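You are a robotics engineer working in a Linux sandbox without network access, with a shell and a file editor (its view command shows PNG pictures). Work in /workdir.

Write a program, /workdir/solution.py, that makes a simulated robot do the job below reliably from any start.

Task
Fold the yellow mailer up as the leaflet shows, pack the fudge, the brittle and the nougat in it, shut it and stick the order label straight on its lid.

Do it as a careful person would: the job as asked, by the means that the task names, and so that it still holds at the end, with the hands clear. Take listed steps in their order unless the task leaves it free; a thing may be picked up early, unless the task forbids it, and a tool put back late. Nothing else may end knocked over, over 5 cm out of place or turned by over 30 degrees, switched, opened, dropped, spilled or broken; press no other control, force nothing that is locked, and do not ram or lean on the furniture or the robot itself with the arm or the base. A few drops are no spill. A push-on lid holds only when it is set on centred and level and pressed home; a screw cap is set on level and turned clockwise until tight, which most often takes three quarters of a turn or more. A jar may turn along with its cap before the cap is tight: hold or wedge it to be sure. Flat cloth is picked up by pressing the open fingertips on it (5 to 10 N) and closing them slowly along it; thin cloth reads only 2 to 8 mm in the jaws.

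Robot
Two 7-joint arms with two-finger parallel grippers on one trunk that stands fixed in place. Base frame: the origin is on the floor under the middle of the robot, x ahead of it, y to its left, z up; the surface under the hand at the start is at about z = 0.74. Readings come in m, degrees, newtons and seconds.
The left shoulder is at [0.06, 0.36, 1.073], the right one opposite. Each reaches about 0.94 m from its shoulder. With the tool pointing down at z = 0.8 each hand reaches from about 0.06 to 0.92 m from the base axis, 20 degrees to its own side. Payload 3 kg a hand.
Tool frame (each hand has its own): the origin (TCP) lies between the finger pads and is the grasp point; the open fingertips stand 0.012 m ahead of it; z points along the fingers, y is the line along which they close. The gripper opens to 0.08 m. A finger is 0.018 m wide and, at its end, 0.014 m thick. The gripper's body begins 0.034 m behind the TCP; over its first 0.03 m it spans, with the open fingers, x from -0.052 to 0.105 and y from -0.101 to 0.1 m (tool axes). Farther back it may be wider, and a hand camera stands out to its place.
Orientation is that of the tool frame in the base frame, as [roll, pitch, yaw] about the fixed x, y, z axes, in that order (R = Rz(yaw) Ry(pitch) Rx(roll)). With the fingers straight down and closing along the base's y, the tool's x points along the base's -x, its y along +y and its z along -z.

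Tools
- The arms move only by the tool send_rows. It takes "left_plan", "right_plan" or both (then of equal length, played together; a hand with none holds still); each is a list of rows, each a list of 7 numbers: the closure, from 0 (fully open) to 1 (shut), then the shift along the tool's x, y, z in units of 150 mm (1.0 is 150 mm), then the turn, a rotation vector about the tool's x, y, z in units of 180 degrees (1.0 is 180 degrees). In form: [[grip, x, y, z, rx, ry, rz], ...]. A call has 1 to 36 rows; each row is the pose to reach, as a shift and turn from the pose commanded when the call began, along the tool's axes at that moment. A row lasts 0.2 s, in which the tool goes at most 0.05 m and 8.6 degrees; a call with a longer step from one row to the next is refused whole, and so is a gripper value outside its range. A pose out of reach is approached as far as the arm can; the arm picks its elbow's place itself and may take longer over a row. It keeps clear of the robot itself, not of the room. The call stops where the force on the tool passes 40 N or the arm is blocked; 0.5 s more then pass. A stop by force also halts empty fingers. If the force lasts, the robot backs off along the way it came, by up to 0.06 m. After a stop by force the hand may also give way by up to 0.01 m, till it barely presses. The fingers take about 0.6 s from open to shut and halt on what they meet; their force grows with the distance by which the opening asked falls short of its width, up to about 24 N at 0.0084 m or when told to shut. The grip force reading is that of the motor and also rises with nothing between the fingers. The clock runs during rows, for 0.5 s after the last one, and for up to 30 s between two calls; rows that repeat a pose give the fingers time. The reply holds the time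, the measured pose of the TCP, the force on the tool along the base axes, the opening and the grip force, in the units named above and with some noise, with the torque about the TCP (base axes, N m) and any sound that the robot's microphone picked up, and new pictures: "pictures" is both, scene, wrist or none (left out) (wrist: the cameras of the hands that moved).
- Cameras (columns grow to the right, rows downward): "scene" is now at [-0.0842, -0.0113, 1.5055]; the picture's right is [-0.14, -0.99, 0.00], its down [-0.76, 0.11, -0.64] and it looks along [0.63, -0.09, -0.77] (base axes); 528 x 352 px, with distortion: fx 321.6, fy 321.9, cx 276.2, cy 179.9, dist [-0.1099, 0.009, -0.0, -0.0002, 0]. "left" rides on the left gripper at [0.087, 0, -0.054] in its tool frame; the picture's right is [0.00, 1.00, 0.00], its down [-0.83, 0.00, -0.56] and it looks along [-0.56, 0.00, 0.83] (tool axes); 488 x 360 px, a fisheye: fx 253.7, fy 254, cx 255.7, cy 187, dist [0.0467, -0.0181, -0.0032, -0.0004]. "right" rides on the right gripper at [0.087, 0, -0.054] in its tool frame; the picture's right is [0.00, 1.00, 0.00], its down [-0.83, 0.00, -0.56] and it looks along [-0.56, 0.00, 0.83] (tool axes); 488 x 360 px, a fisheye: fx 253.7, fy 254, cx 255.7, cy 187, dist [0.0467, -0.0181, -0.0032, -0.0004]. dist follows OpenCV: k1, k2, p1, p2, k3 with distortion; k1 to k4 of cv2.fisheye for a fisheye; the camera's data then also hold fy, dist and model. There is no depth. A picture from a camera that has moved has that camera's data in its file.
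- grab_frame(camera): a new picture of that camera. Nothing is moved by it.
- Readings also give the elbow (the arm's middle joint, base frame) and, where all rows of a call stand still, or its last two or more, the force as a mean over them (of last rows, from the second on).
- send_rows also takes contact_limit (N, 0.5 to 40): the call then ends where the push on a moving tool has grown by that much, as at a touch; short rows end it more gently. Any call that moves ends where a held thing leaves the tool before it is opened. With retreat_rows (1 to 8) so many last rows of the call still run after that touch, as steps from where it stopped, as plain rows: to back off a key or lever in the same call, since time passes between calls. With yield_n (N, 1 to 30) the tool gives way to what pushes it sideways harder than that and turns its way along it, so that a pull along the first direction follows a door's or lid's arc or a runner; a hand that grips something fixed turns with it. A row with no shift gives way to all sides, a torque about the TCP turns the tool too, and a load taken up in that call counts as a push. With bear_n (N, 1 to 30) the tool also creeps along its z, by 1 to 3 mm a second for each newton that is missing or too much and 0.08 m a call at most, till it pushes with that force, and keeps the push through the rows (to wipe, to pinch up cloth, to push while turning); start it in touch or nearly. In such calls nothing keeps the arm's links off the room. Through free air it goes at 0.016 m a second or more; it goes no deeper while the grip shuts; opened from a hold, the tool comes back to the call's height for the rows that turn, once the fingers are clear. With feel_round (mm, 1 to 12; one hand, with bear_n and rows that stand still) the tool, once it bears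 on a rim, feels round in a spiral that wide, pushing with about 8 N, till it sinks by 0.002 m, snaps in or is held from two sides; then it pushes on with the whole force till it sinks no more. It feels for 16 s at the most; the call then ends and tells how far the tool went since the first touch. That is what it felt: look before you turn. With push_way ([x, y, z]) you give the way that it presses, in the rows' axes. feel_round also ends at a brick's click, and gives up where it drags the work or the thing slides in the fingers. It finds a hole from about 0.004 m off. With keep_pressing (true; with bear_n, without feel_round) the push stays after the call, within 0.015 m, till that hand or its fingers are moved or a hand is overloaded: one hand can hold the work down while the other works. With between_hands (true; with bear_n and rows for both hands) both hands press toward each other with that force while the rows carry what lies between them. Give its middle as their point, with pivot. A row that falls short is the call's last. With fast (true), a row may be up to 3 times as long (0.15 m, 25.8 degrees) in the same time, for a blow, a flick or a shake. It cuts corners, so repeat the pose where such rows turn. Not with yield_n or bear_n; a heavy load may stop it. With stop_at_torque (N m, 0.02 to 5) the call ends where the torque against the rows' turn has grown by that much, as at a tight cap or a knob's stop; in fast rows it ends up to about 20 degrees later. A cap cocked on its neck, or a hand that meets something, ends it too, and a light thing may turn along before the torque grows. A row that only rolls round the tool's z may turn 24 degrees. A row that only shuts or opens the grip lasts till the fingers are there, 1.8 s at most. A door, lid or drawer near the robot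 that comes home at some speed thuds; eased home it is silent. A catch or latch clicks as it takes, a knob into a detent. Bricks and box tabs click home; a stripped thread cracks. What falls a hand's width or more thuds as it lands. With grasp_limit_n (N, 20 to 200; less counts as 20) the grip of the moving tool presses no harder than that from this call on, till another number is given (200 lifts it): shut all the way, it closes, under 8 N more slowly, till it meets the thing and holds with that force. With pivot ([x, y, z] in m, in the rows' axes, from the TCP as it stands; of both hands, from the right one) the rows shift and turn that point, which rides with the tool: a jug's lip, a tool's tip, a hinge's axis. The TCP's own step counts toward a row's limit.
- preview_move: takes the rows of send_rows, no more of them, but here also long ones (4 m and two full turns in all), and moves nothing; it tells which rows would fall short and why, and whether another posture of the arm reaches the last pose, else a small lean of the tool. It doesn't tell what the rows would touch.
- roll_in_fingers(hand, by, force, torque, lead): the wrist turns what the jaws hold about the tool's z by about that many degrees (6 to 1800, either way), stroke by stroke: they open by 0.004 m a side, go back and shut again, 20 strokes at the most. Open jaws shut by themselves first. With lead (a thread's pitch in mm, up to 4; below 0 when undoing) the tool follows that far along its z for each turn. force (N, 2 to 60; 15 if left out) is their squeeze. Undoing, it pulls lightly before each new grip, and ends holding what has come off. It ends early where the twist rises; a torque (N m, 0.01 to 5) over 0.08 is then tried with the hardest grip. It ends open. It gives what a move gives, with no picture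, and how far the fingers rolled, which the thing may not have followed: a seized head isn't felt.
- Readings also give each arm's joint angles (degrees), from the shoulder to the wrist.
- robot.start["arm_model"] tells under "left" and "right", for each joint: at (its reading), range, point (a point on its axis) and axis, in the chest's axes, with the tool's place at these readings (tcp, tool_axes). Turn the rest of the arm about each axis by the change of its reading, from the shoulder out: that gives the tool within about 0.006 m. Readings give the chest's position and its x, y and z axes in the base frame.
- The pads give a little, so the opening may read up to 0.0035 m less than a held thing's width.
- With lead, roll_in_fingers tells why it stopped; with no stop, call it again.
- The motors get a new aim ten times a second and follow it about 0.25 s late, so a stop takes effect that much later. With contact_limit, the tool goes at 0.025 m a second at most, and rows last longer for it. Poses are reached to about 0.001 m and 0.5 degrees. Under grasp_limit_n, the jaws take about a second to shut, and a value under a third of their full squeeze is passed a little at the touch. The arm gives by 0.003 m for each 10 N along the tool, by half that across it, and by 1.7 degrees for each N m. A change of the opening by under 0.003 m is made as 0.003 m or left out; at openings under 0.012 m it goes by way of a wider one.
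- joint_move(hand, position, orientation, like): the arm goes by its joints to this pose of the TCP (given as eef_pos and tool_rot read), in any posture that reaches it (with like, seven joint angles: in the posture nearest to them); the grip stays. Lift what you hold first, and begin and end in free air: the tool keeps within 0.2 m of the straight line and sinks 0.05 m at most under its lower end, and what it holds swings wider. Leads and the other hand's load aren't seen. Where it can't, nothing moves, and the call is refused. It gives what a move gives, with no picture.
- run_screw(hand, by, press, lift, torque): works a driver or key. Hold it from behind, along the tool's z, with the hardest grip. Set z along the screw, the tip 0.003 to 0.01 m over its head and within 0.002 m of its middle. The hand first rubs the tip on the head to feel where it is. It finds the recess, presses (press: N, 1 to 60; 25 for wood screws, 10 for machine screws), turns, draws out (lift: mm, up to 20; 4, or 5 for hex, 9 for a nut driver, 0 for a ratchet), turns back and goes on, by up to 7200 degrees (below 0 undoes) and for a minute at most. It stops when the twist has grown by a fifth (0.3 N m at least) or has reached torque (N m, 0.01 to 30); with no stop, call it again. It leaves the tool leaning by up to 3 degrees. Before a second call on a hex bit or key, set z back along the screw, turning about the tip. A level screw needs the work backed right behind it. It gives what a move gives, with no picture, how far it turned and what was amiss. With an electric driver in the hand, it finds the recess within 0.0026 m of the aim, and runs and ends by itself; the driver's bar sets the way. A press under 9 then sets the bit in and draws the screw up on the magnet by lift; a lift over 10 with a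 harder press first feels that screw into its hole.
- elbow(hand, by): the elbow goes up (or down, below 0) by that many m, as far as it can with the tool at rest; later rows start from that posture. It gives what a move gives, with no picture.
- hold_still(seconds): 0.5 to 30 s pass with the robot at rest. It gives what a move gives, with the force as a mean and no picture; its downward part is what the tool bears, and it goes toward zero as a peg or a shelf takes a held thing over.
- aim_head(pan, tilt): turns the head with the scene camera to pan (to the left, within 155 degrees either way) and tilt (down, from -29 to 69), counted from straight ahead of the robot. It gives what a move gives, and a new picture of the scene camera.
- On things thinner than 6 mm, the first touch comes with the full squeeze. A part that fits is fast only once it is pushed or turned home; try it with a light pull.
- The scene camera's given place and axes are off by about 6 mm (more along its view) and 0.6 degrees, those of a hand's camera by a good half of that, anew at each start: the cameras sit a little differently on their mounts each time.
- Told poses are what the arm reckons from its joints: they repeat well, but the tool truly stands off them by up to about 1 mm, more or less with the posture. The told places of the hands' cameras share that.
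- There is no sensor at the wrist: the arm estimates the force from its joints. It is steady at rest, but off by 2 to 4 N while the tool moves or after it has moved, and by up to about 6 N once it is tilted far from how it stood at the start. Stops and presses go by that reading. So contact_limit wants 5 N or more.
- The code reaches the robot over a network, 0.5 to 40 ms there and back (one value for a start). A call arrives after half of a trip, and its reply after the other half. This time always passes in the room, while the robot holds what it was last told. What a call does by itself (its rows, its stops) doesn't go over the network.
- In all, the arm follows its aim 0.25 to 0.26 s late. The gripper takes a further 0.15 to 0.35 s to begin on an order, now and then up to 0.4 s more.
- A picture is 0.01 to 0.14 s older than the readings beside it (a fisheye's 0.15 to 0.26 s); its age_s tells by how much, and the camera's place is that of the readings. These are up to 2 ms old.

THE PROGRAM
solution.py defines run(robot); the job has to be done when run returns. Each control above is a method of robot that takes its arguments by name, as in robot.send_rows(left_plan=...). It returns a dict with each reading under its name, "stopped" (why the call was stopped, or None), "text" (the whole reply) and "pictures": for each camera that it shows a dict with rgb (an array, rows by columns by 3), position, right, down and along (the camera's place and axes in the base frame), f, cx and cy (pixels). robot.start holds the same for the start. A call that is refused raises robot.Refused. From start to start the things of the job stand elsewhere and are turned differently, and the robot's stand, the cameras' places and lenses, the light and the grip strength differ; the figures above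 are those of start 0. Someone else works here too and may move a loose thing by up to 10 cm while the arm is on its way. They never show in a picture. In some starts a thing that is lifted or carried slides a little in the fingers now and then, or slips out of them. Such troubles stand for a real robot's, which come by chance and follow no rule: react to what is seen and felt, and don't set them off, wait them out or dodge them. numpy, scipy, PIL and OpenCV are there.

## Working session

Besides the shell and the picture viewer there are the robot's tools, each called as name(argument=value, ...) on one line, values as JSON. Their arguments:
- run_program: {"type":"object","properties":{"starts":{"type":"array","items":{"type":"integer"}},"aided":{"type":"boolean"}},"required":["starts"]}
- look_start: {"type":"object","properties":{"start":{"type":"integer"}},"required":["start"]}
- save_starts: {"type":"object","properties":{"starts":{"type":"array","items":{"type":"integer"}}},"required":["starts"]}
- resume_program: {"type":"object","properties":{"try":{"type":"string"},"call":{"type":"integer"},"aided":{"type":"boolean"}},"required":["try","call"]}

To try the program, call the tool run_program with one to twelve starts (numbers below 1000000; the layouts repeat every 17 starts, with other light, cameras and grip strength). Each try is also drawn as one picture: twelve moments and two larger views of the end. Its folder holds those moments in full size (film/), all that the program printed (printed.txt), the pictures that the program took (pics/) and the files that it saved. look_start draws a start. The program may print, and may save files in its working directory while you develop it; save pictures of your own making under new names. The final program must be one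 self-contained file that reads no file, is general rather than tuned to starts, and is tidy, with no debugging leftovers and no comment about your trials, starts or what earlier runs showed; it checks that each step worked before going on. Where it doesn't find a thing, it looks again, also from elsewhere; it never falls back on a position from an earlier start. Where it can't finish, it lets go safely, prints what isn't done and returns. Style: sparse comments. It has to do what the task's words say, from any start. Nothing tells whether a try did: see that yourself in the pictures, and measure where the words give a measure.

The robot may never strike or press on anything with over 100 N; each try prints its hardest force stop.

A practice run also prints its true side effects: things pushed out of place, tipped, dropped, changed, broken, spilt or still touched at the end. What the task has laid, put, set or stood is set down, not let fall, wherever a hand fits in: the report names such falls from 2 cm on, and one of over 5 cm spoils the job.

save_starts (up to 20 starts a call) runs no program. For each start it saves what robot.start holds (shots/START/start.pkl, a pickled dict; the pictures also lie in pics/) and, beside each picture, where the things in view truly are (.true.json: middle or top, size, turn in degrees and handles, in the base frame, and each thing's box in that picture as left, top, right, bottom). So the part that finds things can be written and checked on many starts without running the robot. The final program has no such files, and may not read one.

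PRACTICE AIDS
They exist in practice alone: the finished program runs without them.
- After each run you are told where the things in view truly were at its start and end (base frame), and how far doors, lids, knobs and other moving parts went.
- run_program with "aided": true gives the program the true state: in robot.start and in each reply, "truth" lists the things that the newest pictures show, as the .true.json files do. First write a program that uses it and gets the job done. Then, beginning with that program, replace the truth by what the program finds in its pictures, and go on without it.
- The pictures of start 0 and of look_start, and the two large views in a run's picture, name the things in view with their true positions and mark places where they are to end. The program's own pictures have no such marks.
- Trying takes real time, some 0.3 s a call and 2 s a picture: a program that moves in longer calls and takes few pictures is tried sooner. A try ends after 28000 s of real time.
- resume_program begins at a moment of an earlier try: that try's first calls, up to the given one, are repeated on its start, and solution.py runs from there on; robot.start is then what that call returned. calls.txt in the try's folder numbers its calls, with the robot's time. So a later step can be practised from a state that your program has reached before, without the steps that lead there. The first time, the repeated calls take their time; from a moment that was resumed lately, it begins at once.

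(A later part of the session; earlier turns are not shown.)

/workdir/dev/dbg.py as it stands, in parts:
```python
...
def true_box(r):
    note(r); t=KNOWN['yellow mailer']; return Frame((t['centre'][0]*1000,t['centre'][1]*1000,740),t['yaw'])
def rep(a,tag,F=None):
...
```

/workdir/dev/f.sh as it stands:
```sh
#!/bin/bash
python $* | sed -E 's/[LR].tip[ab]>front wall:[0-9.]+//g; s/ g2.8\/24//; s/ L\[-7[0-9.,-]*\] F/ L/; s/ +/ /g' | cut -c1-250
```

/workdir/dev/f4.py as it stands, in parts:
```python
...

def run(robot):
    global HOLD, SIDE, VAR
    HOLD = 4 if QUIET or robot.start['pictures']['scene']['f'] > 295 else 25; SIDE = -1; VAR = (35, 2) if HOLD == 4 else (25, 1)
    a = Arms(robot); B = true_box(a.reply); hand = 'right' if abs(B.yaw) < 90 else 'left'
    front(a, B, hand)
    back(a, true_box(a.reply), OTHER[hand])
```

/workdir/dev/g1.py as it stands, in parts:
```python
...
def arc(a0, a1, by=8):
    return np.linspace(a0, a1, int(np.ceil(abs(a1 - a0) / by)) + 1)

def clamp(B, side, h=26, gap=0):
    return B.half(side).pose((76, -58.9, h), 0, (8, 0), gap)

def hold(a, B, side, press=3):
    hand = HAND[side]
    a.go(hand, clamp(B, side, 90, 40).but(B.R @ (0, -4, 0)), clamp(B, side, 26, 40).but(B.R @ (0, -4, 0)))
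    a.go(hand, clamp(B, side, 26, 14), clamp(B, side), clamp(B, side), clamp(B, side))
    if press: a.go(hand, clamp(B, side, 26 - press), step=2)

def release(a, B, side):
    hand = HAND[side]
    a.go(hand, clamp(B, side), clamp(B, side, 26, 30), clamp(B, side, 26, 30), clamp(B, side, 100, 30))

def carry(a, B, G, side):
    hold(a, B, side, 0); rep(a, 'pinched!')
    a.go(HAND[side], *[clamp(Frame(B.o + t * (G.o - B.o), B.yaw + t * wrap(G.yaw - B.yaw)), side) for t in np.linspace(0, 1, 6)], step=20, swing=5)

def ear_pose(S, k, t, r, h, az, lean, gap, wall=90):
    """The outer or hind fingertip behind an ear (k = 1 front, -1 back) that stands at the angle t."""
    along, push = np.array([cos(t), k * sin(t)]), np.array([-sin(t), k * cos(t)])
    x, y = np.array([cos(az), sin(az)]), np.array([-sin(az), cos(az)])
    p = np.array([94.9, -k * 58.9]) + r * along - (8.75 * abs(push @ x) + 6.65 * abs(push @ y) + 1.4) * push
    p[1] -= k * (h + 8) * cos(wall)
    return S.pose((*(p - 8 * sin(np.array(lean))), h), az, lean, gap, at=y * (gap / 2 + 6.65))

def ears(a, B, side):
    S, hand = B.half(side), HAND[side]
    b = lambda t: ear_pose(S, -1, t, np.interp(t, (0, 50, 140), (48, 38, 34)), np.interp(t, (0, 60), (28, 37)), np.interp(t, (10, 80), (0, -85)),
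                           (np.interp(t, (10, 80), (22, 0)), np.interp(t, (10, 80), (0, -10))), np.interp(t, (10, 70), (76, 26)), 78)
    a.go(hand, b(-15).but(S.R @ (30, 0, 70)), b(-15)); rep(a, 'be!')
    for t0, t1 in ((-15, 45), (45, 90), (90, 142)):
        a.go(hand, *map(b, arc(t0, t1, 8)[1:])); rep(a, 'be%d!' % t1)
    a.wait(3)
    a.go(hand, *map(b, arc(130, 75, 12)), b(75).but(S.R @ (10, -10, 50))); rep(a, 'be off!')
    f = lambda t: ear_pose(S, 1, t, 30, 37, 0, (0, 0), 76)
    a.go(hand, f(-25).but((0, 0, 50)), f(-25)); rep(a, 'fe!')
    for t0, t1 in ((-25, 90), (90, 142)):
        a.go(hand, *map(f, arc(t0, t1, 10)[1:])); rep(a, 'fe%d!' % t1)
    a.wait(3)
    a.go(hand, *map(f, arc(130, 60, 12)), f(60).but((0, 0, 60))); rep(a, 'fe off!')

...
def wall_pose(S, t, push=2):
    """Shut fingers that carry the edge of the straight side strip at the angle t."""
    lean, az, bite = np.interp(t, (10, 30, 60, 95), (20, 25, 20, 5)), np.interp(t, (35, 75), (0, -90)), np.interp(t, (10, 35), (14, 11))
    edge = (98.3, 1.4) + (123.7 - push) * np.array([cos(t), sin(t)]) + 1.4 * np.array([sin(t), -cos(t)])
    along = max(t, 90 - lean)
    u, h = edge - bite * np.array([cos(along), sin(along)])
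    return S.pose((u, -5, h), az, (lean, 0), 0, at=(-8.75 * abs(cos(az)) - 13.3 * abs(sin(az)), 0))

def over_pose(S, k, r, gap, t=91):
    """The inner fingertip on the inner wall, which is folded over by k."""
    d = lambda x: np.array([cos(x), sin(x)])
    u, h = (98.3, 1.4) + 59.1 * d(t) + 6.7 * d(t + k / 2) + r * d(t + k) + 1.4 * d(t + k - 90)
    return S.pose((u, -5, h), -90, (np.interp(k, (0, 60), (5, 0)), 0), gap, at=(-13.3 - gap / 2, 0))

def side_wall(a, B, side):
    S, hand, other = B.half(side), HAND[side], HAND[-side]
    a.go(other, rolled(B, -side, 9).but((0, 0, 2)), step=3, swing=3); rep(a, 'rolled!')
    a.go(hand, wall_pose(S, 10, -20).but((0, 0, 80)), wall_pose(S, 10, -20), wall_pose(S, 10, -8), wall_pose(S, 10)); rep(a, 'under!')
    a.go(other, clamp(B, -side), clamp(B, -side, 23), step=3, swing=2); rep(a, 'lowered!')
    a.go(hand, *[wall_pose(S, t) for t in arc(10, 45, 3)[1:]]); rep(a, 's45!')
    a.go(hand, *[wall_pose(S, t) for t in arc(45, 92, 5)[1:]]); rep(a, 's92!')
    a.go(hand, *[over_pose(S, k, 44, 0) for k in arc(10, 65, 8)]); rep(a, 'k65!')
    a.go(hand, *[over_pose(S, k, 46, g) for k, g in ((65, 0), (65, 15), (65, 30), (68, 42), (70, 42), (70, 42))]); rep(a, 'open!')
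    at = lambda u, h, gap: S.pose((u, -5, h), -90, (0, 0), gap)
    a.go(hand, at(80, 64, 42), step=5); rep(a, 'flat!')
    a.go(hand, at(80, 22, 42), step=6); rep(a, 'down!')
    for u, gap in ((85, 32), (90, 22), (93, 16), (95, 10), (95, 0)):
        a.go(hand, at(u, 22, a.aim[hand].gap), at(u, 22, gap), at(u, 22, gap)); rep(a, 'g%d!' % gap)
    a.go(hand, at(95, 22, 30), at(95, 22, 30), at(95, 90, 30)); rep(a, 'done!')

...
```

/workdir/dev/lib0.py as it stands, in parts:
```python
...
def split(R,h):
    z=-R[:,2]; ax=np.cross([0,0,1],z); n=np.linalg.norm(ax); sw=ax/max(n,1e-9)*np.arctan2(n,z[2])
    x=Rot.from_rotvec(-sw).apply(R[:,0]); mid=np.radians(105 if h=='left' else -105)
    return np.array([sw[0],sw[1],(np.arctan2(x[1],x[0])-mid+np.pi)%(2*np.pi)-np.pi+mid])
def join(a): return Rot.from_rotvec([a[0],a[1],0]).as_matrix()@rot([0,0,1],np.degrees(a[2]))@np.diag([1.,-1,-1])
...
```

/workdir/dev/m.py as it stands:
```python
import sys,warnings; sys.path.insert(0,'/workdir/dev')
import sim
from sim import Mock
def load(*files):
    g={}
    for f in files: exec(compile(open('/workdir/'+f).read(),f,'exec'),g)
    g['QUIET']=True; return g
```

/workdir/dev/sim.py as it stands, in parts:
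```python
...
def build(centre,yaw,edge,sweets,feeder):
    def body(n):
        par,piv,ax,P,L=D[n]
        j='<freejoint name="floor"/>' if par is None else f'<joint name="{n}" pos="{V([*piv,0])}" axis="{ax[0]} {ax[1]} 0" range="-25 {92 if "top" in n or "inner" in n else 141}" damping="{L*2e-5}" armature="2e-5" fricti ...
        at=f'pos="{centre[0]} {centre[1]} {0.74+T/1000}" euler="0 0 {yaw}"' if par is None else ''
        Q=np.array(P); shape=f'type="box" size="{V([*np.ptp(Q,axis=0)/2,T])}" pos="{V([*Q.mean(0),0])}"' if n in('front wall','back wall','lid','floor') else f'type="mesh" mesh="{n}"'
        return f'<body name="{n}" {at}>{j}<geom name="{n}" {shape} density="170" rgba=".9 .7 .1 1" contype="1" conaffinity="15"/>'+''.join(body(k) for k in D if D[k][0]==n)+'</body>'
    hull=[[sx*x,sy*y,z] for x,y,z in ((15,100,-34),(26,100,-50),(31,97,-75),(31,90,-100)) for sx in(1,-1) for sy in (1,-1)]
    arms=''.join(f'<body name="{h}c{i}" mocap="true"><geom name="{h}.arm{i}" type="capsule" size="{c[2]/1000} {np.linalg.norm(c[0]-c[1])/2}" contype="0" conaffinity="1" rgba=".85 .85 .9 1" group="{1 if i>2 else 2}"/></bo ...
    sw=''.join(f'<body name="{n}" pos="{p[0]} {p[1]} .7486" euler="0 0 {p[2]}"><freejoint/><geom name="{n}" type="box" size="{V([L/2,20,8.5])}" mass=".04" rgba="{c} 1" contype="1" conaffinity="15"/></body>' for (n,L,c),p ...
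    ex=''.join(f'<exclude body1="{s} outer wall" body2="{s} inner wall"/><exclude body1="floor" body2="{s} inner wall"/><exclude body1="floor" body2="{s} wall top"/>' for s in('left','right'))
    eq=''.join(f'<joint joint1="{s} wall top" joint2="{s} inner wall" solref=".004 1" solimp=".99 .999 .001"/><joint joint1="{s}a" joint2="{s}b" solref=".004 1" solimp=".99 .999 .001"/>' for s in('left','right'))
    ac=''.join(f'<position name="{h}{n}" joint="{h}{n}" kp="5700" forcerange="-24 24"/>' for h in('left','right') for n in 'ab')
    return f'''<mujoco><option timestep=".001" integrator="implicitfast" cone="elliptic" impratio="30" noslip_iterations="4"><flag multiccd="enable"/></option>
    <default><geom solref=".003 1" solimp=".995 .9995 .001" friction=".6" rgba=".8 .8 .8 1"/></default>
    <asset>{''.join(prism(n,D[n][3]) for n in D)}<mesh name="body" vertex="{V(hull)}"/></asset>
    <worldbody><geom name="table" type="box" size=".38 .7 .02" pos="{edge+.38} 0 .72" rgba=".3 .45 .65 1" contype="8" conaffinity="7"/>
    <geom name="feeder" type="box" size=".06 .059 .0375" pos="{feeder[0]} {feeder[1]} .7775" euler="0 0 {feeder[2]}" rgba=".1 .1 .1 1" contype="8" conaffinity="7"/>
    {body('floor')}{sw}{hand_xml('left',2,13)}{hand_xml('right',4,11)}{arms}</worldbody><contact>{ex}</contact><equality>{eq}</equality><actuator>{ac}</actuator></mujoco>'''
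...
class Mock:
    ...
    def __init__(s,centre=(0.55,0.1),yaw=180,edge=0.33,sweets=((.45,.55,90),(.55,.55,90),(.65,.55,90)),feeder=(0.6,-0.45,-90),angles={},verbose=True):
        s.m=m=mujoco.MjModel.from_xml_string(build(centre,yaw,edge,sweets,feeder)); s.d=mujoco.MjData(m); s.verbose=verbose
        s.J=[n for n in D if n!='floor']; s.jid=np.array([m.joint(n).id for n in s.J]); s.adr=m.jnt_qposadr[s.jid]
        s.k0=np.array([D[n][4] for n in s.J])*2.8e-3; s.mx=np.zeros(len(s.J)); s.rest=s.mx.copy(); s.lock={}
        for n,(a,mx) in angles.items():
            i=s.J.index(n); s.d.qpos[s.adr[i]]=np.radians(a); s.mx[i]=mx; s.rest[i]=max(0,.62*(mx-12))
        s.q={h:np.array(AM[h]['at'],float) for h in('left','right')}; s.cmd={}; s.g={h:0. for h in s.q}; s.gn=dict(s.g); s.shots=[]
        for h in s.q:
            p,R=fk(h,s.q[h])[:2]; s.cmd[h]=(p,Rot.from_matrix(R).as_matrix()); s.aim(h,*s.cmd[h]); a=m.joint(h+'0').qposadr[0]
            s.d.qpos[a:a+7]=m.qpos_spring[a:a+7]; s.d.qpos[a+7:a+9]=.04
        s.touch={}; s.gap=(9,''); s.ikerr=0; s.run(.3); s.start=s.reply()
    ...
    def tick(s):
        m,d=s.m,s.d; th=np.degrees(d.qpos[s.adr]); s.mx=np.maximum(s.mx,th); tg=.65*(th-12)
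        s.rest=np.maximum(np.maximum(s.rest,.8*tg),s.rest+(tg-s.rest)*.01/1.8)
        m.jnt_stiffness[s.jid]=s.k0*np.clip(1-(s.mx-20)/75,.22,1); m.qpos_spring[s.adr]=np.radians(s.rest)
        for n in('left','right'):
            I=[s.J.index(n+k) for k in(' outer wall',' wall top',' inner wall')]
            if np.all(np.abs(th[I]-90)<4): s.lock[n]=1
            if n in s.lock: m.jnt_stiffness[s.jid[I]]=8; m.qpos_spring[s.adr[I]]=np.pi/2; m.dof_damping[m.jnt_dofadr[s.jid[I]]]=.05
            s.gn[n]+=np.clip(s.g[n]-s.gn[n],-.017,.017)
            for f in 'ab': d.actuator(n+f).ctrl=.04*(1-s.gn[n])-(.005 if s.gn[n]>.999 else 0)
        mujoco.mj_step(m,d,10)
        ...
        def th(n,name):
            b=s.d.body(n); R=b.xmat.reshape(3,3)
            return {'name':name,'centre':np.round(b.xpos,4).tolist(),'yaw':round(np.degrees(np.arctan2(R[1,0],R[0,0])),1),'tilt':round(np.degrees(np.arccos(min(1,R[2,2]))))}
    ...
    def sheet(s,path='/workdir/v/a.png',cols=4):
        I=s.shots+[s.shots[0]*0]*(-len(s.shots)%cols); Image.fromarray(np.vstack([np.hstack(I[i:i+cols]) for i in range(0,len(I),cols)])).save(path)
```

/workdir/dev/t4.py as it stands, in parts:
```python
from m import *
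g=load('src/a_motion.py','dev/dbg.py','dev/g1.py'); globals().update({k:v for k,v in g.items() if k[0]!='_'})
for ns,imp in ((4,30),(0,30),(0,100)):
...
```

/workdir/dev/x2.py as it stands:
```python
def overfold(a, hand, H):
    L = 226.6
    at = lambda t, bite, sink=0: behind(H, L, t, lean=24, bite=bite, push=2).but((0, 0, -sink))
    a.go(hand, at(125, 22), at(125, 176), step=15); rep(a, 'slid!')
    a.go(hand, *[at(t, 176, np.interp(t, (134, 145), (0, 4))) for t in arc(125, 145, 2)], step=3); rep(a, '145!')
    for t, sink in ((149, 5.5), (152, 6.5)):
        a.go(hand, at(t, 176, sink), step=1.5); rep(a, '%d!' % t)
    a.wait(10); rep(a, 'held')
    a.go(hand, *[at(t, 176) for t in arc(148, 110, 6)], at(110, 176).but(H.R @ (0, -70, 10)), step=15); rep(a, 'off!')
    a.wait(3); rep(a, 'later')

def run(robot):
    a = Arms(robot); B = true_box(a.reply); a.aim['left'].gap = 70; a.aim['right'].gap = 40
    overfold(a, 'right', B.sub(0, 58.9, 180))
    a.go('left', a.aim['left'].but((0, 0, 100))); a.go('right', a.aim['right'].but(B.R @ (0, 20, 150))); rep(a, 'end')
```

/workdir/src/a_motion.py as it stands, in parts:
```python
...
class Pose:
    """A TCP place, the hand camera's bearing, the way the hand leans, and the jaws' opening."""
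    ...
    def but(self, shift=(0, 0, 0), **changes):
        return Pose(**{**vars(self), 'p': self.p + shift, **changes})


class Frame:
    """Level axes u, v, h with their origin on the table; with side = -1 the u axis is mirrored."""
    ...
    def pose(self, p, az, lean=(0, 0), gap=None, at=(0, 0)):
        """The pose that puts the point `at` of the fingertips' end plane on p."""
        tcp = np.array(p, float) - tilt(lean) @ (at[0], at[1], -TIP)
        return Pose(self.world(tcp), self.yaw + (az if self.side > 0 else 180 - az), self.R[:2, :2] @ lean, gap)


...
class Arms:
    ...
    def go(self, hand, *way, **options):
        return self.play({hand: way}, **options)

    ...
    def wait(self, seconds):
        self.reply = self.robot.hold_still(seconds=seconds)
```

```bash
cd /workdir; python - <<'E'
s=open('dev/sim.py').read()
s=s.replace('''range="-25 {92 if "top" in n or "inner" in n else 141}"''','''range="-90 {141 if "t wall" in n or "k wall" in n else 175}"''')
s=s.replace('''<joint joint1="{s} wall top" joint2="{s} inner wall" solref=".004 1" solimp=".99 .999 .001"/>''','')
s=s.replace("s.rest[i]=max(0,.62*(mx-12))","s.rest[i]=max(0,.62*(mx-12)) if mx>0 else a")
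s=s.replace("s.rest=np.maximum(np.maximum(s.rest,.8*tg),s.rest+(tg-s.rest)*.01/1.8)","s.rest=np.where(s.mx>12,np.maximum(np.maximum(s.rest,.8*tg),s.rest+(tg-s.rest)*.01/1.8),s.rest)")
s=s.replace("if np.all(np.abs(th[I]-90)<4)","if abs(th[I[0]]-90)<4 and abs(th[I].sum()-270)<5 and abs(th[I[1]]-90)<30")
open('dev/sim.py','w').write(s)
s=open('dev/g1.py').read()
old=s[s.index("    b = lambda t: ear_pose"):s.index("    f = lambda t: ear_pose")]
s=s.replace(old,'''    T = (-40, 0, 40, 80, 110, 142)
    def b(t):
        r, h, az, out, fore, gap = (np.interp(t, T, x) for x in ((52, 50, 48, 40, 36, 36), (30, 30, 32, 38, 38, 38), (0, -12, -48, -80, -84, -84),
                                    (30, 30, 18, 4, 2, 2), (-10, -10, -12, -14, -13, -12), (78, 78, 60, 30, 26, 26)))
        return ear_pose(S, -1, t, r, h, az, (out, fore), gap)
    a.go(hand, b(-40).but(S.R @ (50, 0, 70)), b(-40).but(S.R @ (30, 0, 10)), b(-40)); rep(a, 'be!')
    for t0, t1 in ((-40, 0), (0, 45), (45, 90), (90, 142)):
        a.go(hand, *map(b, arc(t0, t1, 8)[1:])); rep(a, 'be%d!' % t1)
    a.wait(3)
    a.go(hand, *map(b, arc(130, 75, 12)), b(75).but(S.R @ (10, -20, 50))); rep(a, 'be off!')
''')
open('dev/g1.py','w').write(s)
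E
cd dev; cat > t3.py <<'E'
from m import *
import sys
g=load('src/a_motion.py','dev/dbg.py','dev/g1.py'); bw=float(sys.argv[1]) if len(sys.argv)>1 else 92
r=Mock(centre=(.63,0),yaw=-172,feeder=(.5,-.376,-112),angles={'front wall':(77,132),'back wall':(bw,bw/.65+12),'lid':(7,22),'left back ear':(-24,0),'right back ear':(-24,0)}); r.view=dict(az=-60,el=50,dist=.7,at=(0.06,0,.07)); g['run'](r); r.shots=r.shots[-20:]; r.sheet(cols=5)
E
./f.sh t3.py 92
```

```text
start 0.3 fw=75 bw=88 l=6 lbe=-24 rbe=-24 [630,-0,741 y-172.0 t0] 
pinched! 12.2 fw=90 bw=88 l=6 lbe=-24 rbe=-24 [630,0,742 y-172.0 t0] L[0.0,0.0,0.2] 
carried! 16.9 fw=90 bw=88 l=6 lbe=-24 rbe=-24 [620,1,742 y-90.0 t0] L[-0.2,0.4,0.2] 
pressed 17.8 fw=90 bw=88 l=6 lbe=-24 rbe=-24 [620,1,741 y-90.0 t0] L[-0.1,0.3,7.2] 
be! 20.1 fw=90 bw=96 l=6 lbe=-24 llw=-1.0 low=1.6 rbe=-15 rlw=10 row=-0.7 [629,9,744 y-83.8 t2] L[-4.9,2.6,8.0] g4.4/24 R[144.5,32.6,33.3] F[9.5,0.9,1.2] g78.1/0 R.box>right lid wing:11.6 R.body>right front ear:2.2 L.body>left lid wing:0.3
be0! 21.6 fw=91 bw=96 l=5 lbe=-24 low=2.1 rbe=-6 rlw=7 row=-0.6 [619,2,746 y-89.7 t2] L[-5.3,-3.3,8.3] R[141.2,24.7,37.5] F[4.6,1.6,-0.5] g78.2/1 R.body>right front ear:5.0 L.body>left lid wing:0.4 R.box>right lid wing:5.6 L.body>lid:0.4
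be45! 24.5 fw=90 bw=87 l=6 lbe=-24 low=1.3 rbe=43 row=-0.7 [619,2,744 y-89.8 t1] L[-3.8,-3.0,7.4] R[111.1,10.4,47.3] F[1.0,0.3,-0.2] g56.4/0 L.body>lid:0.2 R.box>right lid wing:7.8
be90! 27.0 fw=90 bw=82 l=6 lbe=-24 low=1.0 rbe=86 row=-0.7 [619,2,743 y-89.7 t1] L[-3.0,-2.7,7.0] R[86.0,16.3,50.3] F[0.8,-0.3,0.0] g28.8/0 GAP 28 box/body
be142! 28.9 fw=90 bw=82 l=6 lbe=-24 low=0.7 rbe=135 row=-0.6 [619,2,742 y-89.6 t1] L[-2.5,-2.6,6.7] R[57.3,24.3,50.2] F[1.2,-0.3,0.1] g26.2/1 GAP 9 box/body
be off! 34.0 fw=90 bw=88 l=6 lbe=-24 rbe=78 [619,2,742 y-89.8 t0] L[-1.5,-2.7,5.6] R[102.6,-4.6,100.0] F[0.0,0.0,0.0] g33.8/0 GAP 9 box/body
fe! 37.1 fw=90 bw=88 l=6 lbe=-24 rbe=78 [619,2,741 y-89.8 t0] L[-1.3,-2.7,5.7] R[118.5,-125.6,49.2] F[0.0,0.0,0.0] g76.0/0 
fe90! 40.0 fw=90 bw=88 l=6 lbe=-24 rfe=87 rbe=78 [620,2,741 y-89.6 t0] L[-1.1,-2.0,5.7] R[106.7,-74.1,49.2] F[0.7,-0.5,-0.0] g75.9/0 R.diagb>right front ear:2.9
fe142! 41.7 fw=90 bw=88 l=6 lbe=-24 rfe=139 rbe=78 [619,2,741 y-89.8 t0] L[-1.1,-2.2,5.7] R[80.7,-74.9,49.2] F[1.4,0.5,0.1] g76.1/0 
fe off! 47.0 fw=90 bw=88 l=6 lbe=-24 rfe=81 rbe=78 [619,1,741 y-90.0 t0] L[-1.0,-2.3,5.8] R[121.9,-82.6,109.2] F[0.0,0.0,0.0] g76.0/0 
rolled! 48.3 fw=90 bw=88 l=6 lbe=-24 low=2.7 lwt=4.3 rfe=81 rbe=78 row=-0.6 [620,2,758 y-89.9 t7] L[-80.7,-59.0,44.2] F[1.9,-1.4,3.4] R[122.8,-83.5,109.2] F[0.0,0.0,0.0] g76.0/0 
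under! 50.4 fw=90 bw=88 l=6 lbe=-24 low=2.7 lwt=4.0 rfe=81 rbe=78 row=-0.6 [620,3,758 y-89.9 t7] L[-80.7,-58.9,43.8] F[1.5,-1.0,2.4] R[228.6,-5.1,16.5] F[0.0,0.0,0.0] g0.0/22 
lowered! 52.1 fw=90 bw=88 l=6 lbe=-24 rfe=81 rbe=78 row=4.6 rwt=3.5 riw=3.2 [620,2,741 y-90.0 t0] L[-2.7,-0.3,5.2] R[228.6,-4.8,16.4] F[1.3,0.1,-0.1] g0.0/22 
s45! 55.0 fw=90 bw=88 l=6 lbe=-24 rfe=81 rbe=78 row=25 rwt=20 riw=17 [620,2,741 y-89.8 t0] L[-1.8,-0.8,5.3] R[200.4,-6.2,82.5] F[1.5,-0.7,-0.1] g0.0/22 
s92! 58.7 fw=90 bw=88 l=6 lbe=-24 rfe=81 rbe=79 row=8 rwt=8 riw=3.9 [620,2,741 y-89.8 t0] L[-0.9,-0.2,5.5] R[111.9,-5.7,122.8] F[0.0,0.0,0.0] g0.0/22 
k65! 60.8 fw=90 bw=88 l=6 lbe=-24 rfe=81 rbe=79 row=8 rwt=8 riw=3.9 [620,1,741 y-89.8 t0] L[-0.9,-0.1,5.3] R[68.6,-5.4,97.5] F[0.0,0.0,0.0] g0.0/22 GAP 15 box/body
open! 62.5 fw=90 bw=88 l=6 lbe=-24 rfe=81 rbe=79 row=8 rwt=8 riw=3.9 [620,1,741 y-89.8 t0] L[-0.9,-0.1,5.3] R[86.0,-5.5,94.4] F[0.0,0.0,0.0] g42.0/0 GAP 13 box/body
flat! 63.8 fw=90 bw=88 l=6 lbe=-24 rfe=81 rbe=79 row=8 rwt=8 riw=3.9 [620,1,741 y-89.8 t0] L[-0.9,-0.2,5.0] R[81.4,-5.5,76.2] F[0.0,0.0,0.0] g42.0/0 GAP 21 box/body
down! 65.5 fw=91 bw=88 l=6 lbe=-24 rfe=80 rbe=78 row=8 rwt=8 riw=4.1 [621,1,741 y-89.9 t0] L[-0.2,-0.5,0.1] R[81.6,-3.9,56.9] F[0.0,0.1,2.3] g42.0/0 force R.tipb>right front ear:37.8 GAP 17 box/body
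g32! 66.2 fw=92 bw=88 l=6 lbe=-24 rfe=79 rbe=78 row=6 rwt=8 riw=4.1 [621,2,742 y-89.8 t0] L[-0.2,-0.3,-0.1] R[82.9,-3.1,56.0] F[-0.0,0.3,1.5] g42.0/0 force R.tipb>right front ear:39.5 GAP 17 box/body
g22! 66.9 fw=92 bw=88 l=6 lbe=-24 low=-0.5 rfe=78 rbe=78 row=3.0 rwt=8 riw=4.0 [621,2,742 y-89.7 t0] L[-0.2,-0.2,0.1] R[84.8,-2.7,55.6] F[-0.2,0.2,1.2] g42.0/0 force R.tipb>right front ear:38.6 GAP 19 box/body
g16! 67.5 fw=92 bw=88 l=6 lbe=-24 rfe=77 rbe=78 row=4.8 rwt=8 riw=3.9 [621,1,742 y-89.7 t1] L[-0.4,-0.2,0.8] R[86.4,-2.4,54.7] F[0.0,0.0,0.0] g42.0/0 force R.tipb>right front ear:37.4 GAP 20 box/body
g10! 68.6 fw=92 bw=88 l=6 lbe=-24 low=-0.5 rfe=85 rbe=78 row=8 rwt=8 riw=4.1 [621,1,742 y-89.7 t0] L[-0.3,-0.1,0.1] R[96.4,-6.5,34.2] F[0.1,0.0,0.0] g10.0/0 GAP 25 box/body
g0! 69.7 fw=92 bw=88 l=6 lbe=-24 rfe=90 rbe=78 row=8 rwt=8 riw=4.1 [621,1,742 y-89.7 t1] L[0.9,0.1,-0.1] R[95.4,-6.5,34.3] F[-0.6,0.0,0.2] g2.8/24 R.tipb>right front ear:11.6 R.tipa>right front ear:13.2 GAP 27 box/body
done! 71.0 fw=92 bw=88 l=6 lbe=-24 rfe=83 rbe=78 row=8 rwt=8 riw=4.1 [621,1,742 y-89.8 t1] L[0.4,0.1,0.1] R[96.0,-6.3,102.2] F[0.0,0.0,0.0] g30.0/0 GAP 27 box/body
```

```bash
cd /workdir/dev; cat > kin.py <<'E'
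from m import *
import numpy as np, mujoco
from scipy.spatial.transform import Rotation as Rot
from scipy.optimize import differential_evolution
class Kin:
    def __init__(s,**k):
        s.r=Mock(centre=(.62,0),yaw=-90,feeder=(.6,-.9,0),**k); s.m,s.d=s.r.m,s.r.d; s.d.qpos[:7]=s.m.qpos0[:7]
        s.panels=list(sim.D)+['table']
    def angles(s,**A):
        for n,a in zip(s.r.J,s.r.adr): s.d.qpos[a]=np.radians(A.get(''.join(w[0] for w in n.split()),0))
    def put(s,h,P):
        a=s.m.joint(h+'0').qposadr[0]; s.d.qpos[a:a+3]=P.p/1000; s.d.qpos[a+3:a+7]=Rot.from_matrix(P.R).as_quat()[[3,0,1,2]]; s.d.qpos[a+7:a+9]=P.gap/2000
    def dist(s,A,Bs,skip=()):
        mujoco.mj_kinematics(s.m,s.d); out=[]
        for a in A:
            for b in Bs:
                if (a,b) in skip: continue
                x=mujoco.mj_geomDistance(s.m,s.d,s.m.geom(a).id,s.m.geom(b).id,.03,None)
                if x<.03: out.append((round(x*1000,1),a,b))
        return sorted(out) or [(30,'','')]
def parts(h,names='body box cam bracket mounta mountb diaga diagb tipa tipb'): return [h+'.'+n for n in names.split()]
E
cat > o1.py <<'E'
from kin import *
g=load('src/a_motion.py','dev/dbg.py','dev/g1.py'); globals().update({k:v for k,v in g.items() if k[0]!='_'})
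K=Kin(); G=Frame((620,0,740),-90); K.put('left',clamp(G,-1,26,3))
obst=['table','front wall','back wall','lid','right lid wing','right front ear','right outer wall','right inner wall','floor','left.body','left.box']
def clear(x,t,fe):
    r,h,az,out,fore,gap=x; res=[]
    for bw in (86,92):
        K.angles(fw=90,bw=bw,l=7,rbe=t,rfe=fe); K.put('right',ear_pose(G,-1,t,r,h,az,(out,fore),gap))
        res+=K.dist(parts('right'),obst)+[(d+6,a,b) for d,a,b in K.dist(parts('right','body box cam'),['right back ear'])]
    return sorted(res)
for fe in (0,82):
  for t in (-32,0,30,60,100,140):
    top=lambda r: np.interp(r,(29,54),(56.5,41.5))
    f=lambda x: -min(clear(x,t,fe)[0][0],14)+2*max(0,x[1]+9-top(x[0]))+0.01*(abs(x[3])+abs(x[4]))
    o=differential_evolution(f,[(30,50),(14,42),(-110,30) if t>20 else (-40,30),(0,45),(-25,10),(20,78)],maxiter=25,popsize=8,seed=1,polish=False)
    print(fe,t,np.round(o.x).tolist(),clear(o.x,t,fe)[:2])
E
time python o1.py
```

```text
0 -32 [36.0, 29.0, 13.0, 33.0, -6.0, 75.0] [(1.5, 'right.body', 'right lid wing'), (1.5, 'right.cam', 'table')]
0 0 [49.0, 34.0, 15.0, 29.0, 3.0, 77.0] [(13.8, 'right.box', 'right lid wing'), (15.8, 'right.body', 'right lid wing')]
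0 30 [48.0, 28.0, -3.0, 29.0, 0.0, 63.0] [(15.3, 'right.body', 'right lid wing'), (15.3, 'right.diaga', 'right front ear')]
0 60 [48.0, 35.0, -35.0, 28.0, -11.0, 43.0] [(13.1, 'right.mounta', 'right front ear'), (13.1, 'right.mounta', 'right front ear')]
0 100 [50.0, 25.0, -84.0, 39.0, -25.0, 73.0] [(11.6, 'right.cam', 'right front ear'), (11.6, 'right.cam', 'right front ear')]
0 140 [50.0, 33.0, -79.0, 38.0, -25.0, 76.0] [(2.7, 'right.cam', 'front wall'), (2.7, 'right.cam', 'front wall')]
82 -32 [37.0, 39.0, 25.0, 35.0, -2.0, 77.0] [(4.7, 'right.tipa', 'right outer wall'), (4.7, 'right.tipa', 'right outer wall')]
82 0 [50.0, 35.0, 19.0, 30.0, 0.0, 65.0] [(13.9, 'right.tipa', 'right inner wall'), (13.9, 'right.tipa', 'right inner wall')]
82 30 [50.0, 26.0, -4.0, 28.0, 0.0, 73.0] [(14.7, 'right.body', 'right lid wing'), (15.7, 'right.body', 'right lid wing')]
82 60 [47.0, 36.0, -56.0, 25.0, -20.0, 71.0] [(14.2, 'right.diaga', 'front wall'), (14.2, 'right.diaga', 'front wall')]
82 100 [36.0, 36.0, -59.0, 33.0, -18.0, 76.0] [(14.5, 'right.tipb', 'right front ear'), (14.5, 'right.tipb', 'right front ear')]
82 140 [36.0, 16.0, -53.0, 43.0, -8.0, 72.0] [(1.2, 'right.body', 'right lid wing'), (1.2, 'right.cam', 'right front ear')]
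real	0m14.131s
user	0m14.212s
sys	0m0.059s
```

```bash
cd /workdir; python - <<'E'
s=open('dev/g1.py').read()
old=s[s.index("    T = (-40"):s.index("    f = lambda t: ear_pose")]
s=s.replace(old,'''    def b(t):
        r, h, az, out, fore, gap = (np.interp(t, BACK_EAR[0], x) for x in BACK_EAR[1:])
        return ear_pose(S, -1, t, r, h, az, (out, fore), gap)
    a.go(hand, b(-25).but(S.R @ (50, 0, 70)), b(-25).but(S.R @ (30, 0, 10)), b(-25)); rep(a, 'be!')
    for t0, t1 in ((-25, 0), (0, 45), (45, 90), (90, 135)):
        a.go(hand, *map(b, arc(t0, t1, 8)[1:])); rep(a, 'be%d!' % t1)
    a.wait(3)
    a.go(hand, *map(b, arc(125, 70, 12)), b(70).but(S.R @ (10, -10, 50))); rep(a, 'be off!')
''')
s=s.replace("def ear_pose","""BACK_EAR = np.array([(-25, 46, 30, 15, 32, -3, 78), (0, 48, 32, 13, 30, 0, 78), (30, 48, 30, -5, 28, 0, 72), (60, 46, 35, -45, 24, -13, 56),
                     (100, 36, 38, -75, 14, -15, 40), (135, 36, 38, -84, 8, -12, 28)]).T
def ear_pose""")
s=s.replace("np.interp(t, (10, 35), (14, 11))","np.interp(t, (10, 35), (14, 17))")
s=s.replace("""    a.go(hand, *[wall_pose(S, t) for t in arc(45, 92, 5)[1:]]); rep(a, 's92!')""","""    for t0, t1 in ((45, 60), (60, 75), (75, 92)):
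        a.go(hand, *[wall_pose(S, t) for t in arc(t0, t1, 5)[1:]]); rep(a, 's%d!' % t1)""")
open('dev/g1.py','w').write(s)
E
cd dev; sed -i 's/(-24,0)/(-13,0)/g' t3.py;  ./f.sh t3.py 93 | tail -26
```

```text
be0! 21.4 fw=90 bw=96 l=6 lbe=-13 rbe=-6 [620,0,742 y-90.1 t0] L[-0.0,0.3,7.2] R[154.2,24.6,37.4] F[-0.2,0.4,0.3] g78.1/0 
be45! 23.5 fw=90 bw=94 l=7 lbe=-13 rbe=42 [620,0,742 y-90.1 t0] L[-0.3,0.2,7.2] R[123.0,-1.9,46.5] F[1.3,0.7,-0.6] g64.2/1 L.body>lid:0.6
be90! 25.6 fw=90 bw=85 l=6 lbe=-13 rbe=91 [620,1,741 y-89.9 t0] L[-0.4,0.3,7.0] R[82.3,7.2,53.4] F[0.8,-0.3,0.2] g44.1/0 
be135! 27.3 fw=90 bw=84 l=6 lbe=-13 rbe=131 [620,1,741 y-89.9 t0] L[-0.3,0.3,7.0] R[59.6,20.7,52.4] F[1.0,-0.4,0.3] g28.1/0 R.box>lid:0.0 GAP 14 box/body
be off! 33.0 fw=90 bw=89 l=6 lbe=-13 rbe=76 [620,1,742 y-89.9 t0] L[-0.2,0.3,7.0] R[106.7,-10.4,101.6] F[0.0,0.0,0.0] g52.0/0 GAP 13 box/body
fe! 35.9 fw=90 bw=90 l=6 lbe=-13 rbe=76 [620,1,742 y-89.9 t0] L[-0.1,0.3,7.1] R[117.9,-126.9,49.2] F[0.0,0.0,0.0] g76.0/0 
fe90! 38.8 fw=90 bw=90 l=6 lbe=-13 rfe=88 rbe=76 [621,1,742 y-89.7 t0] L[-0.2,0.5,7.0] R[105.8,-74.9,49.2] F[0.7,-0.5,0.0] g75.9/0 R.diagb>right front ear:3.2
fe142! 40.5 fw=90 bw=90 l=6 lbe=-13 rfe=141 rbe=76 [620,1,741 y-89.9 t0] L[-0.2,0.2,7.1] R[79.9,-75.8,49.2] F[1.4,0.5,-0.0] g76.1/0 R.diagb>right front ear:0.0
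fe off! 45.8 fw=90 bw=89 l=6 lbe=-13 rfe=82 rbe=76 [620,0,742 y-90.1 t0] L[-0.2,0.1,7.1] R[121.2,-83.5,109.2] F[0.0,0.0,0.0] g76.0/0 
rolled! 47.1 fw=90 bw=90 l=6 lbe=-13 low=2.7 lwt=4.1 rfe=82 rbe=76 row=-0.6 [620,2,758 y-90.1 t7] L[-81.1,-58.9,44.3] F[2.4,0.3,4.5] R[122.2,-83.4,109.2] F[0.0,0.0,0.0] g76.0/0 
under! 49.2 fw=90 bw=90 l=6 lbe=-13 low=2.7 lwt=3.8 rfe=82 rbe=76 row=-0.6 [620,2,757 y-90.1 t7] L[-81.0,-58.9,43.9] F[1.9,0.1,2.7] R[227.9,-4.5,16.5] F[0.0,0.0,0.0] g0.0/22 
lowered! 50.9 fw=90 bw=89 l=6 lbe=-13 rfe=82 rbe=76 row=4.6 rwt=3.6 riw=3.3 [620,2,742 y-90.0 t0] L[-2.8,-0.4,6.6] R[228.4,-4.8,16.4] F[1.4,0.2,-0.1] g0.0/22 
s45! 53.8 fw=90 bw=87 l=6 lbe=-13 rfe=82 rbe=77 row=27 rwt=18 riw=15 [620,2,741 y-90.0 t0] L[-2.7,-0.7,6.6] R[198.2,-5.2,77.0] F[1.5,-0.5,-0.0] g0.0/22 
s60! 55.5 fw=90 bw=84 l=6 lbe=-13 rfe=86 rbe=79 row=44 rwt=16 riw=13 [620,2,741 y-89.9 t0] L[-2.3,-0.1,6.5] R[176.0,-5.5,96.3] F[1.5,-0.3,0.4] g0.0/22 
s75! 57.2 fw=90 bw=84 l=6 lbe=-13 rfe=87 rbe=84 row=63 rwt=14 riw=11 [620,2,741 y-89.9 t0] L[-2.2,-0.2,6.6] R[145.1,-5.4,111.0] F[1.1,-0.2,0.5] g0.0/22 
s92! 58.5 fw=90 bw=86 l=6 lbe=-13 rfe=89 rbe=88 row=84 rwt=10 riw=8 [620,2,741 y-89.9 t0] L[-2.2,-0.2,6.6] R[112.5,-5.3,116.9] F[0.6,-0.2,0.5] g0.0/22 
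k65! 60.6 fw=90 bw=86 l=6 lbe=-13 rfe=90 rbe=90 row=91 rwt=38 riw=24 [620,2,741 y-89.9 t0] L[-2.2,-0.2,6.5] R[69.0,-5.3,98.4] F[0.2,-0.1,2.3] g0.0/22 GAP 15 box/body
open! 62.3 fw=90 bw=86 l=6 lbe=-13 rfe=90 rbe=90 row=91 rwt=43 riw=25 [620,2,741 y-89.9 t0] L[-2.1,-0.3,6.5] R[86.7,-5.3,95.1] F[0.9,-0.1,1.7] g41.8/0 GAP 14 box/body
flat! 63.6 fw=90 bw=86 l=6 lbe=-13 rfe=89 rbe=89 row=90 rwt=68 riw=21 [620,2,741 y-89.9 t0] L[-2.1,-0.3,6.5] R[81.5,-5.4,76.8] F[-0.4,-0.7,1.4] g42.1/0 GAP 21 box/body
down! 65.5 fw=90 bw=87 l=6 lbe=-13 rfe=89 rbe=89 row=89 rwt=102 riw=38 [620,2,741 y-89.9 t0] L[-2.0,-0.2,6.6] R[81.2,-5.2,35.1] F[-0.8,0.0,2.2] g42.1/0 GAP 16 box/body
g32! 66.6 fw=90 bw=87 l=6 lbe=-13 rfe=89 rbe=89 row=89 rwt=102 riw=48 [620,1,741 y-90.0 t0] L[-1.2,-0.2,6.5] R[84.9,-5.1,34.3] F[-2.6,-0.1,0.1] g32.5/1 GAP 19 box/body
g22! 67.7 fw=90 bw=87 l=6 lbe=-13 rfe=89 rbe=89 row=89 rwt=102 riw=59 [620,1,741 y-90.1 t0] L[-0.7,-0.3,6.5] R[89.6,-4.7,34.0] F[-2.6,-0.2,-0.4] g22.5/1 GAP 23 box/body
g16! 68.8 fw=90 bw=87 l=6 lbe=-13 rfe=89 rbe=89 row=89 rwt=103 riw=68 [620,1,741 y-90.1 t0] L[-0.5,-0.3,6.5] R[92.7,-4.7,33.9] F[-2.2,-0.2,-0.6] g16.4/1 GAP 26 box/body
g10! 69.9 fw=90 bw=87 l=6 lbe=-13 rfe=89 rbe=89 row=90 rwt=90 riw=90 [620,1,741 y-90.1 t0] L[-0.6,-0.1,6.4] R[95.4,-4.7,34.2] F[-0.5,-0.3,0.1] g10.1/0 GAP 28 box/body
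g0! 71.0 fw=90 bw=87 l=6 lbe=-13 rfe=89 rbe=89 row=90 rwt=91 riw=90 [620,1,741 y-90.1 t0] L[5.4,0.5,0.8] R[95.2,-4.6,34.8] F[-5.7,1.2,2.4] g8.9/24 R.tipa>right inner wall:16.2 R.tipb>right outer wall:15.2 GAP 29 box/body
done! 72.3 fw=90 bw=88 l=6 lbe=-13 rfe=89 rbe=89 row=90 rwt=90 riw=90 [620,1,741 y-90.1 t0] L[-1.0,-0.4,6.0] R[95.9,-4.6,102.2] F[0.0,0.0,0.0] g30.0/0 R.tipb>right outer wall:15.3 R.tipa>right inner wall:15.4 GAP 29 box/body
```

```bash
cd /workdir; python - <<'E'
s=open('dev/g1.py').read()
old=s[s.index("    a.go(hand, *[over_pose(S, k, 44, 0)"):s.index("    for u, gap in ((85")]
s=s.replace(old,'''    a.go(hand, *[over_pose(S, 35, 46, 56).but(gap=g) for g in (0, 14, 28, 42, 56, 56, 56)]); rep(a, 'open!')
    at = lambda u, h, gap: S.pose((u, -5, h), -90, (0, 0), gap)
    a.go(hand, *[over_pose(S, k, 46, 56) for k in arc(35, 85, 6)[1:]]); rep(a, 'flat!')
    a.go(hand, at(86, 50, 56), at(80, 48, 42), at(80, 48, 42), step=5); rep(a, 'astride!')
    a.go(hand, at(80, 22, 42), step=6); rep(a, 'down!')
''')
s=s.replace("(np.interp(k, (0, 60), (5, 0)), 0)","(0, 0)")
s=s[:s.index("def run(")]+'''def body(a, B):
    a.go('right', a.aim['right'].but((0, -60, 60)), Pose((520, -330, 1000), -90)); a.go('left', a.aim['left'].but((0, 60, 100)), clamp(B, -1, 200, 40))
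    G = Frame((620, 0, 740), -90)
    carry(a, B, G, -1); rep(a, 'carried!')
    a.go('left', clamp(G, -1, 23), step=2); rep(a, 'pressed')
    ears(a, G, 1); side_wall(a, G, 1)
    release(a, G, -1); a.go('left', clamp(G, -1, 130, 40).but(G.R @ (-100, 0, 0))); rep(a, 'swapped')
    hold(a, G, 1); rep(a, 'held!')
    ears(a, G, -1); side_wall(a, G, -1)
    release(a, G, 1); a.go('left', clamp(G, -1, 160, 40).but(G.R @ (-150, 0, 0))); a.go('right', clamp(G, 1, 160, 40).but(G.R @ (150, 0, 0))); rep(a, 'box!')

def run(robot):
    a = Arms(robot); body(a, true_box(a.reply))
'''
open('dev/g1.py','w').write(s)
s=open('dev/x2.py').read()
s=s.replace("((149, 5.5), (152, 6.5))","((147.5, 6),)")+"    body(a, true_box(a.reply))\n"
open('dev/x2.py','w').write(s)
E
cat src/a_motion.py dev/dbg.py dev/f4.py dev/g1.py dev/x2.py > solution.py; cd dev; ./f.sh t3.py 93 | tail -42 | sed -E 's/ R\[7[0-9.,-]*\] F/ R/' | cut -c1-220 | awk 'NR<12 || NR%2==0'
```

```text
s75! 57.2 fw=90 bw=84 l=6 lbe=-13 rfe=87 rbe=84 row=63 rwt=14 riw=11 [620,2,741 y-89.9 t0] L[-2.2,-0.2,6.6] R[145.1,-5.4,111.0] F[1.1,-0.2,0.5] g0.0/22 
s92! 58.5 fw=90 bw=86 l=6 lbe=-13 rfe=89 rbe=88 row=84 rwt=10 riw=8 [620,2,741 y-89.9 t0] L[-2.2,-0.2,6.6] R[112.5,-5.3,116.9] F[0.6,-0.2,0.5] g0.0/22 
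open! 60.4 fw=90 bw=86 l=6 lbe=-13 rfe=90 rbe=90 row=91 rwt=19 riw=15 [620,2,741 y-89.9 t0] L[-2.1,-0.3,6.6] R[112.9,-5.4,117.2] F[1.5,-0.4,0.2] g55.7/1 
flat! 62.7 fw=90 bw=86 l=6 lbe=-13 rfe=90 rbe=90 row=90 rwt=60 riw=23 [620,2,741 y-89.9 t0] L[-2.1,-0.2,6.6] R[89.6,-5.4,82.9] F[-0.5,-0.3,1.8] g56.1/0 GAP 30 box/body
astride! 64.8 fw=90 bw=87 l=6 lbe=-13 rfe=89 rbe=89 row=87 rwt=96 riw=17 [620,2,741 y-89.9 t0] L[-1.9,-0.3,6.7] R[81.6,-5.4,60.8] F[0.0,-0.6,1.6] g42.4/1 GAP 19 box/body
down! 66.3 fw=90 bw=87 l=6 lbe=-13 rfe=89 rbe=89 row=89 rwt=102 riw=38 [620,2,741 y-89.9 t0] L[-2.1,-0.2,6.5] R[81.3,-5.2,35.1] F[-0.7,-0.0,2.1] g42.1/0 GAP 16 box/body
g32! 67.4 fw=90 bw=87 l=6 lbe=-13 rfe=89 rbe=89 row=89 rwt=102 riw=47 [620,1,741 y-90.0 t0] L[-1.2,-0.2,6.5] R[84.9,-5.1,34.2] F[-2.6,-0.1,0.1] g32.5/1 GAP 19 box/body
g22! 68.5 fw=90 bw=87 l=6 lbe=-13 rfe=89 rbe=89 row=89 rwt=103 riw=59 [620,1,741 y-90.1 t0] L[-0.6,-0.3,6.5] R[89.6,-4.8,34.0] F[-2.6,-0.2,-0.4] g22.5/1 GAP 23 box/body
g16! 69.6 fw=90 bw=87 l=6 lbe=-13 rfe=89 rbe=89 row=89 rwt=103 riw=68 [620,1,741 y-90.1 t0] L[-0.6,0.3,6.4] R[92.7,-4.7,33.9] F[-2.3,-0.0,-0.9] g16.4/1 GAP 26 box/body
g10! 70.7 fw=90 bw=87 l=6 lbe=-13 rfe=89 rbe=89 row=90 rwt=90 riw=90 [620,1,741 y-90.1 t0] L[-0.5,-0.2,6.5] R[95.5,-4.7,34.2] F[-0.6,-0.2,0.0] g10.1/0 GAP 28 box/body
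g0! 71.8 fw=90 bw=88 l=6 lbe=-13 rfe=89 rbe=89 row=90 rwt=90 riw=90 [620,1,741 y-90.1 t0] L[-0.4,-0.3,6.6] R[95.3,-4.7,34.3] F[-0.9,-0.5,0.4] g9.3/24 R.tipa>right inner wall:12.2 R.tipb>right outer wall:11.8 GAP 29 box/b
done! 73.1 fw=90 bw=88 l=6 lbe=-13 rfe=89 rbe=89 row=90 rwt=90 riw=90 [620,1,741 y-90.1 t0] L[-0.4,-0.1,6.5] R[95.7,-4.6,102.2] F[0.0,0.0,0.0] g30.0/0 R.tipb>right outer wall:11.9 R.tipa>right inner wall:12.3 GAP 29 box/
held! 81.2 fw=90 bw=90 l=6 lbe=-13 rfe=89 rbe=89 row=90 rwt=90 riw=90 [622,1,741 y-89.8 t0] L[-177.1,-60.5,142.1] F[0.0,0.0,0.0] g40.0/0 R[-0.9,4.9,18.2] R.body>right lid wing:2.7 R.mountb>right wall top:15.4 
be0! 84.6 fw=90 bw=91 l=6 rfe=89 rbe=89 row=90 rwt=90 riw=90 [622,1,742 y-89.6 t0] L[-152.5,23.8,37.3] F[0.5,0.9,-0.3] g78.2/0 R[-1.0,4.8,18.1] 
be90! 88.8 fw=90 bw=86 l=6 lbe=94 rfe=89 rbe=89 row=90 rwt=90 riw=90 [622,1,742 y-89.7 t0] L[-80.6,5.9,53.4] F[-0.8,-0.5,0.3] g44.1/0 R[-0.9,4.8,18.1] 
be off! 96.2 fw=90 bw=84 l=6 lbe=77 rfe=89 rbe=89 row=90 rwt=90 riw=90 [622,1,742 y-89.8 t0] L[-105.2,-11.6,101.6] F[0.0,0.0,0.0] g52.0/0 R[-1.0,4.8,18.0] L.box>lid:0.1 GAP 11 body/box
fe90! 102.0 fw=90 bw=84 l=6 lfe=90 lbe=77 rfe=89 rbe=89 row=90 rwt=90 riw=90 [622,1,741 y-89.9 t0] L[-105.0,-76.1,49.2] F[-1.3,-0.7,-0.0] g75.9/0 R[-1.1,5.0,17.8] L.diaga>left front ear:4.2
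fe off! 109.0 fw=90 bw=84 l=6 lfe=84 lbe=77 rfe=89 rbe=89 row=90 rwt=90 riw=90 [622,1,741 y-89.8 t0] L[-120.1,-85.6,109.2] F[0.0,0.0,0.0] g76.0/0 R[-1.1,4.9,17.8] 
under! 112.4 fw=90 bw=84 l=6 lfe=84 lbe=77 low=-0.7 rfe=89 rbe=89 row=90 rwt=90 riw=90 [621,-0,756 y-89.8 t8] L[-226.5,-5.6,16.5] F[0.0,0.0,0.0] g0.0/22 R[83.0,-59.2,44.7] F[-0.5,3.0,4.6] R.mountb>right wall top:6.0
s45! 117.0 fw=90 bw=84 l=6 lfe=84 lbe=77 low=32 lwt=14 liw=12 rfe=89 rbe=90 row=90 rwt=90 riw=90 [621,1,741 y-89.9 t0] L[-195.6,-6.2,77.0] F[-1.4,-0.4,0.1] g0.0/22 R[-0.7,3.0,17.5] L.diaga>left inner wall:0.5 R.mountb>ri
s75! 120.4 fw=90 bw=84 l=6 lfe=88 lbe=86 low=69 lwt=9 liw=6 rfe=89 rbe=90 row=90 rwt=90 riw=90 [621,1,741 y-89.9 t0] L[-142.7,-6.3,110.9] F[-0.9,-0.4,0.3] g0.0/22 R[-0.7,3.0,17.4] R.mountb>right wall top:1.7
open! 123.6 fw=90 bw=84 l=6 lfe=90 lbe=90 low=91 lwt=20 liw=16 rfe=89 rbe=90 row=90 rwt=90 riw=90 [622,1,741 y-89.9 t0] L[-110.7,-6.3,117.2] F[-1.8,0.0,0.2] g55.7/1 R[-0.7,3.0,17.4] R.mountb>right wall top:2.7
astride! 128.0 fw=90 bw=84 l=6 lfe=89 lbe=89 low=89 lwt=92 liw=20 rfe=89 rbe=89 row=90 rwt=90 riw=90 [622,1,741 y-89.9 t0] L[0.1,0.0,2.0] g42.1/0 R[-0.7,3.0,17.3] R.mountb>right wall top:3.0 GAP 17 body/box
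g32! 130.6 fw=90 bw=85 l=6 lfe=89 lbe=89 low=88 lwt=94 liw=55 rfe=89 rbe=89 row=90 rwt=90 riw=90 [622,1,741 y-89.9 t0] L[-84.3,-6.3,34.3] F[0.1,0.0,0.3] g32.8/2 R[-0.7,3.0,17.4] R.mountb>right wall top:2.0 GAP 17 body/bo
g16! 132.8 fw=90 bw=85 l=6 lfe=89 lbe=89 low=89 lwt=95 liw=76 rfe=89 rbe=89 row=90 rwt=90 riw=90 [622,1,741 y-89.9 t0] L[-92.1,-6.3,34.0] F[0.6,0.0,-0.6] g16.5/1 R[-0.7,3.0,17.4] R.mountb>right wall top:2.3 GAP 25 body/b
g0! 135.0 fw=90 bw=86 l=6 lfe=90 lbe=90 low=90 lwt=90 liw=90 rfe=89 rbe=89 row=90 rwt=90 riw=90 [622,0,741 y-90.0 t0] L[-95.0,-6.3,34.8] F[-14.7,1.5,-0.1] g8.7/24 R[3.5,1.7,19.7] L.tipa>left outer wall:18.4 R.mountb>righ
box! 142.0 fw=84 bw=86 l=6 lfe=89 lbe=89 low=90 lwt=90 liw=90 rfe=89 rbe=89 row=90 rwt=90 riw=90 [622,-0,741 y-90.0 t0] L[-227.7,-60.5,172.1] F[0.0,0.0,0.0] g40.0/0 R[227.7,-60.5,172.1] F[0.0,0.0,0.0] g40.0/0 R.mountb>ri
```

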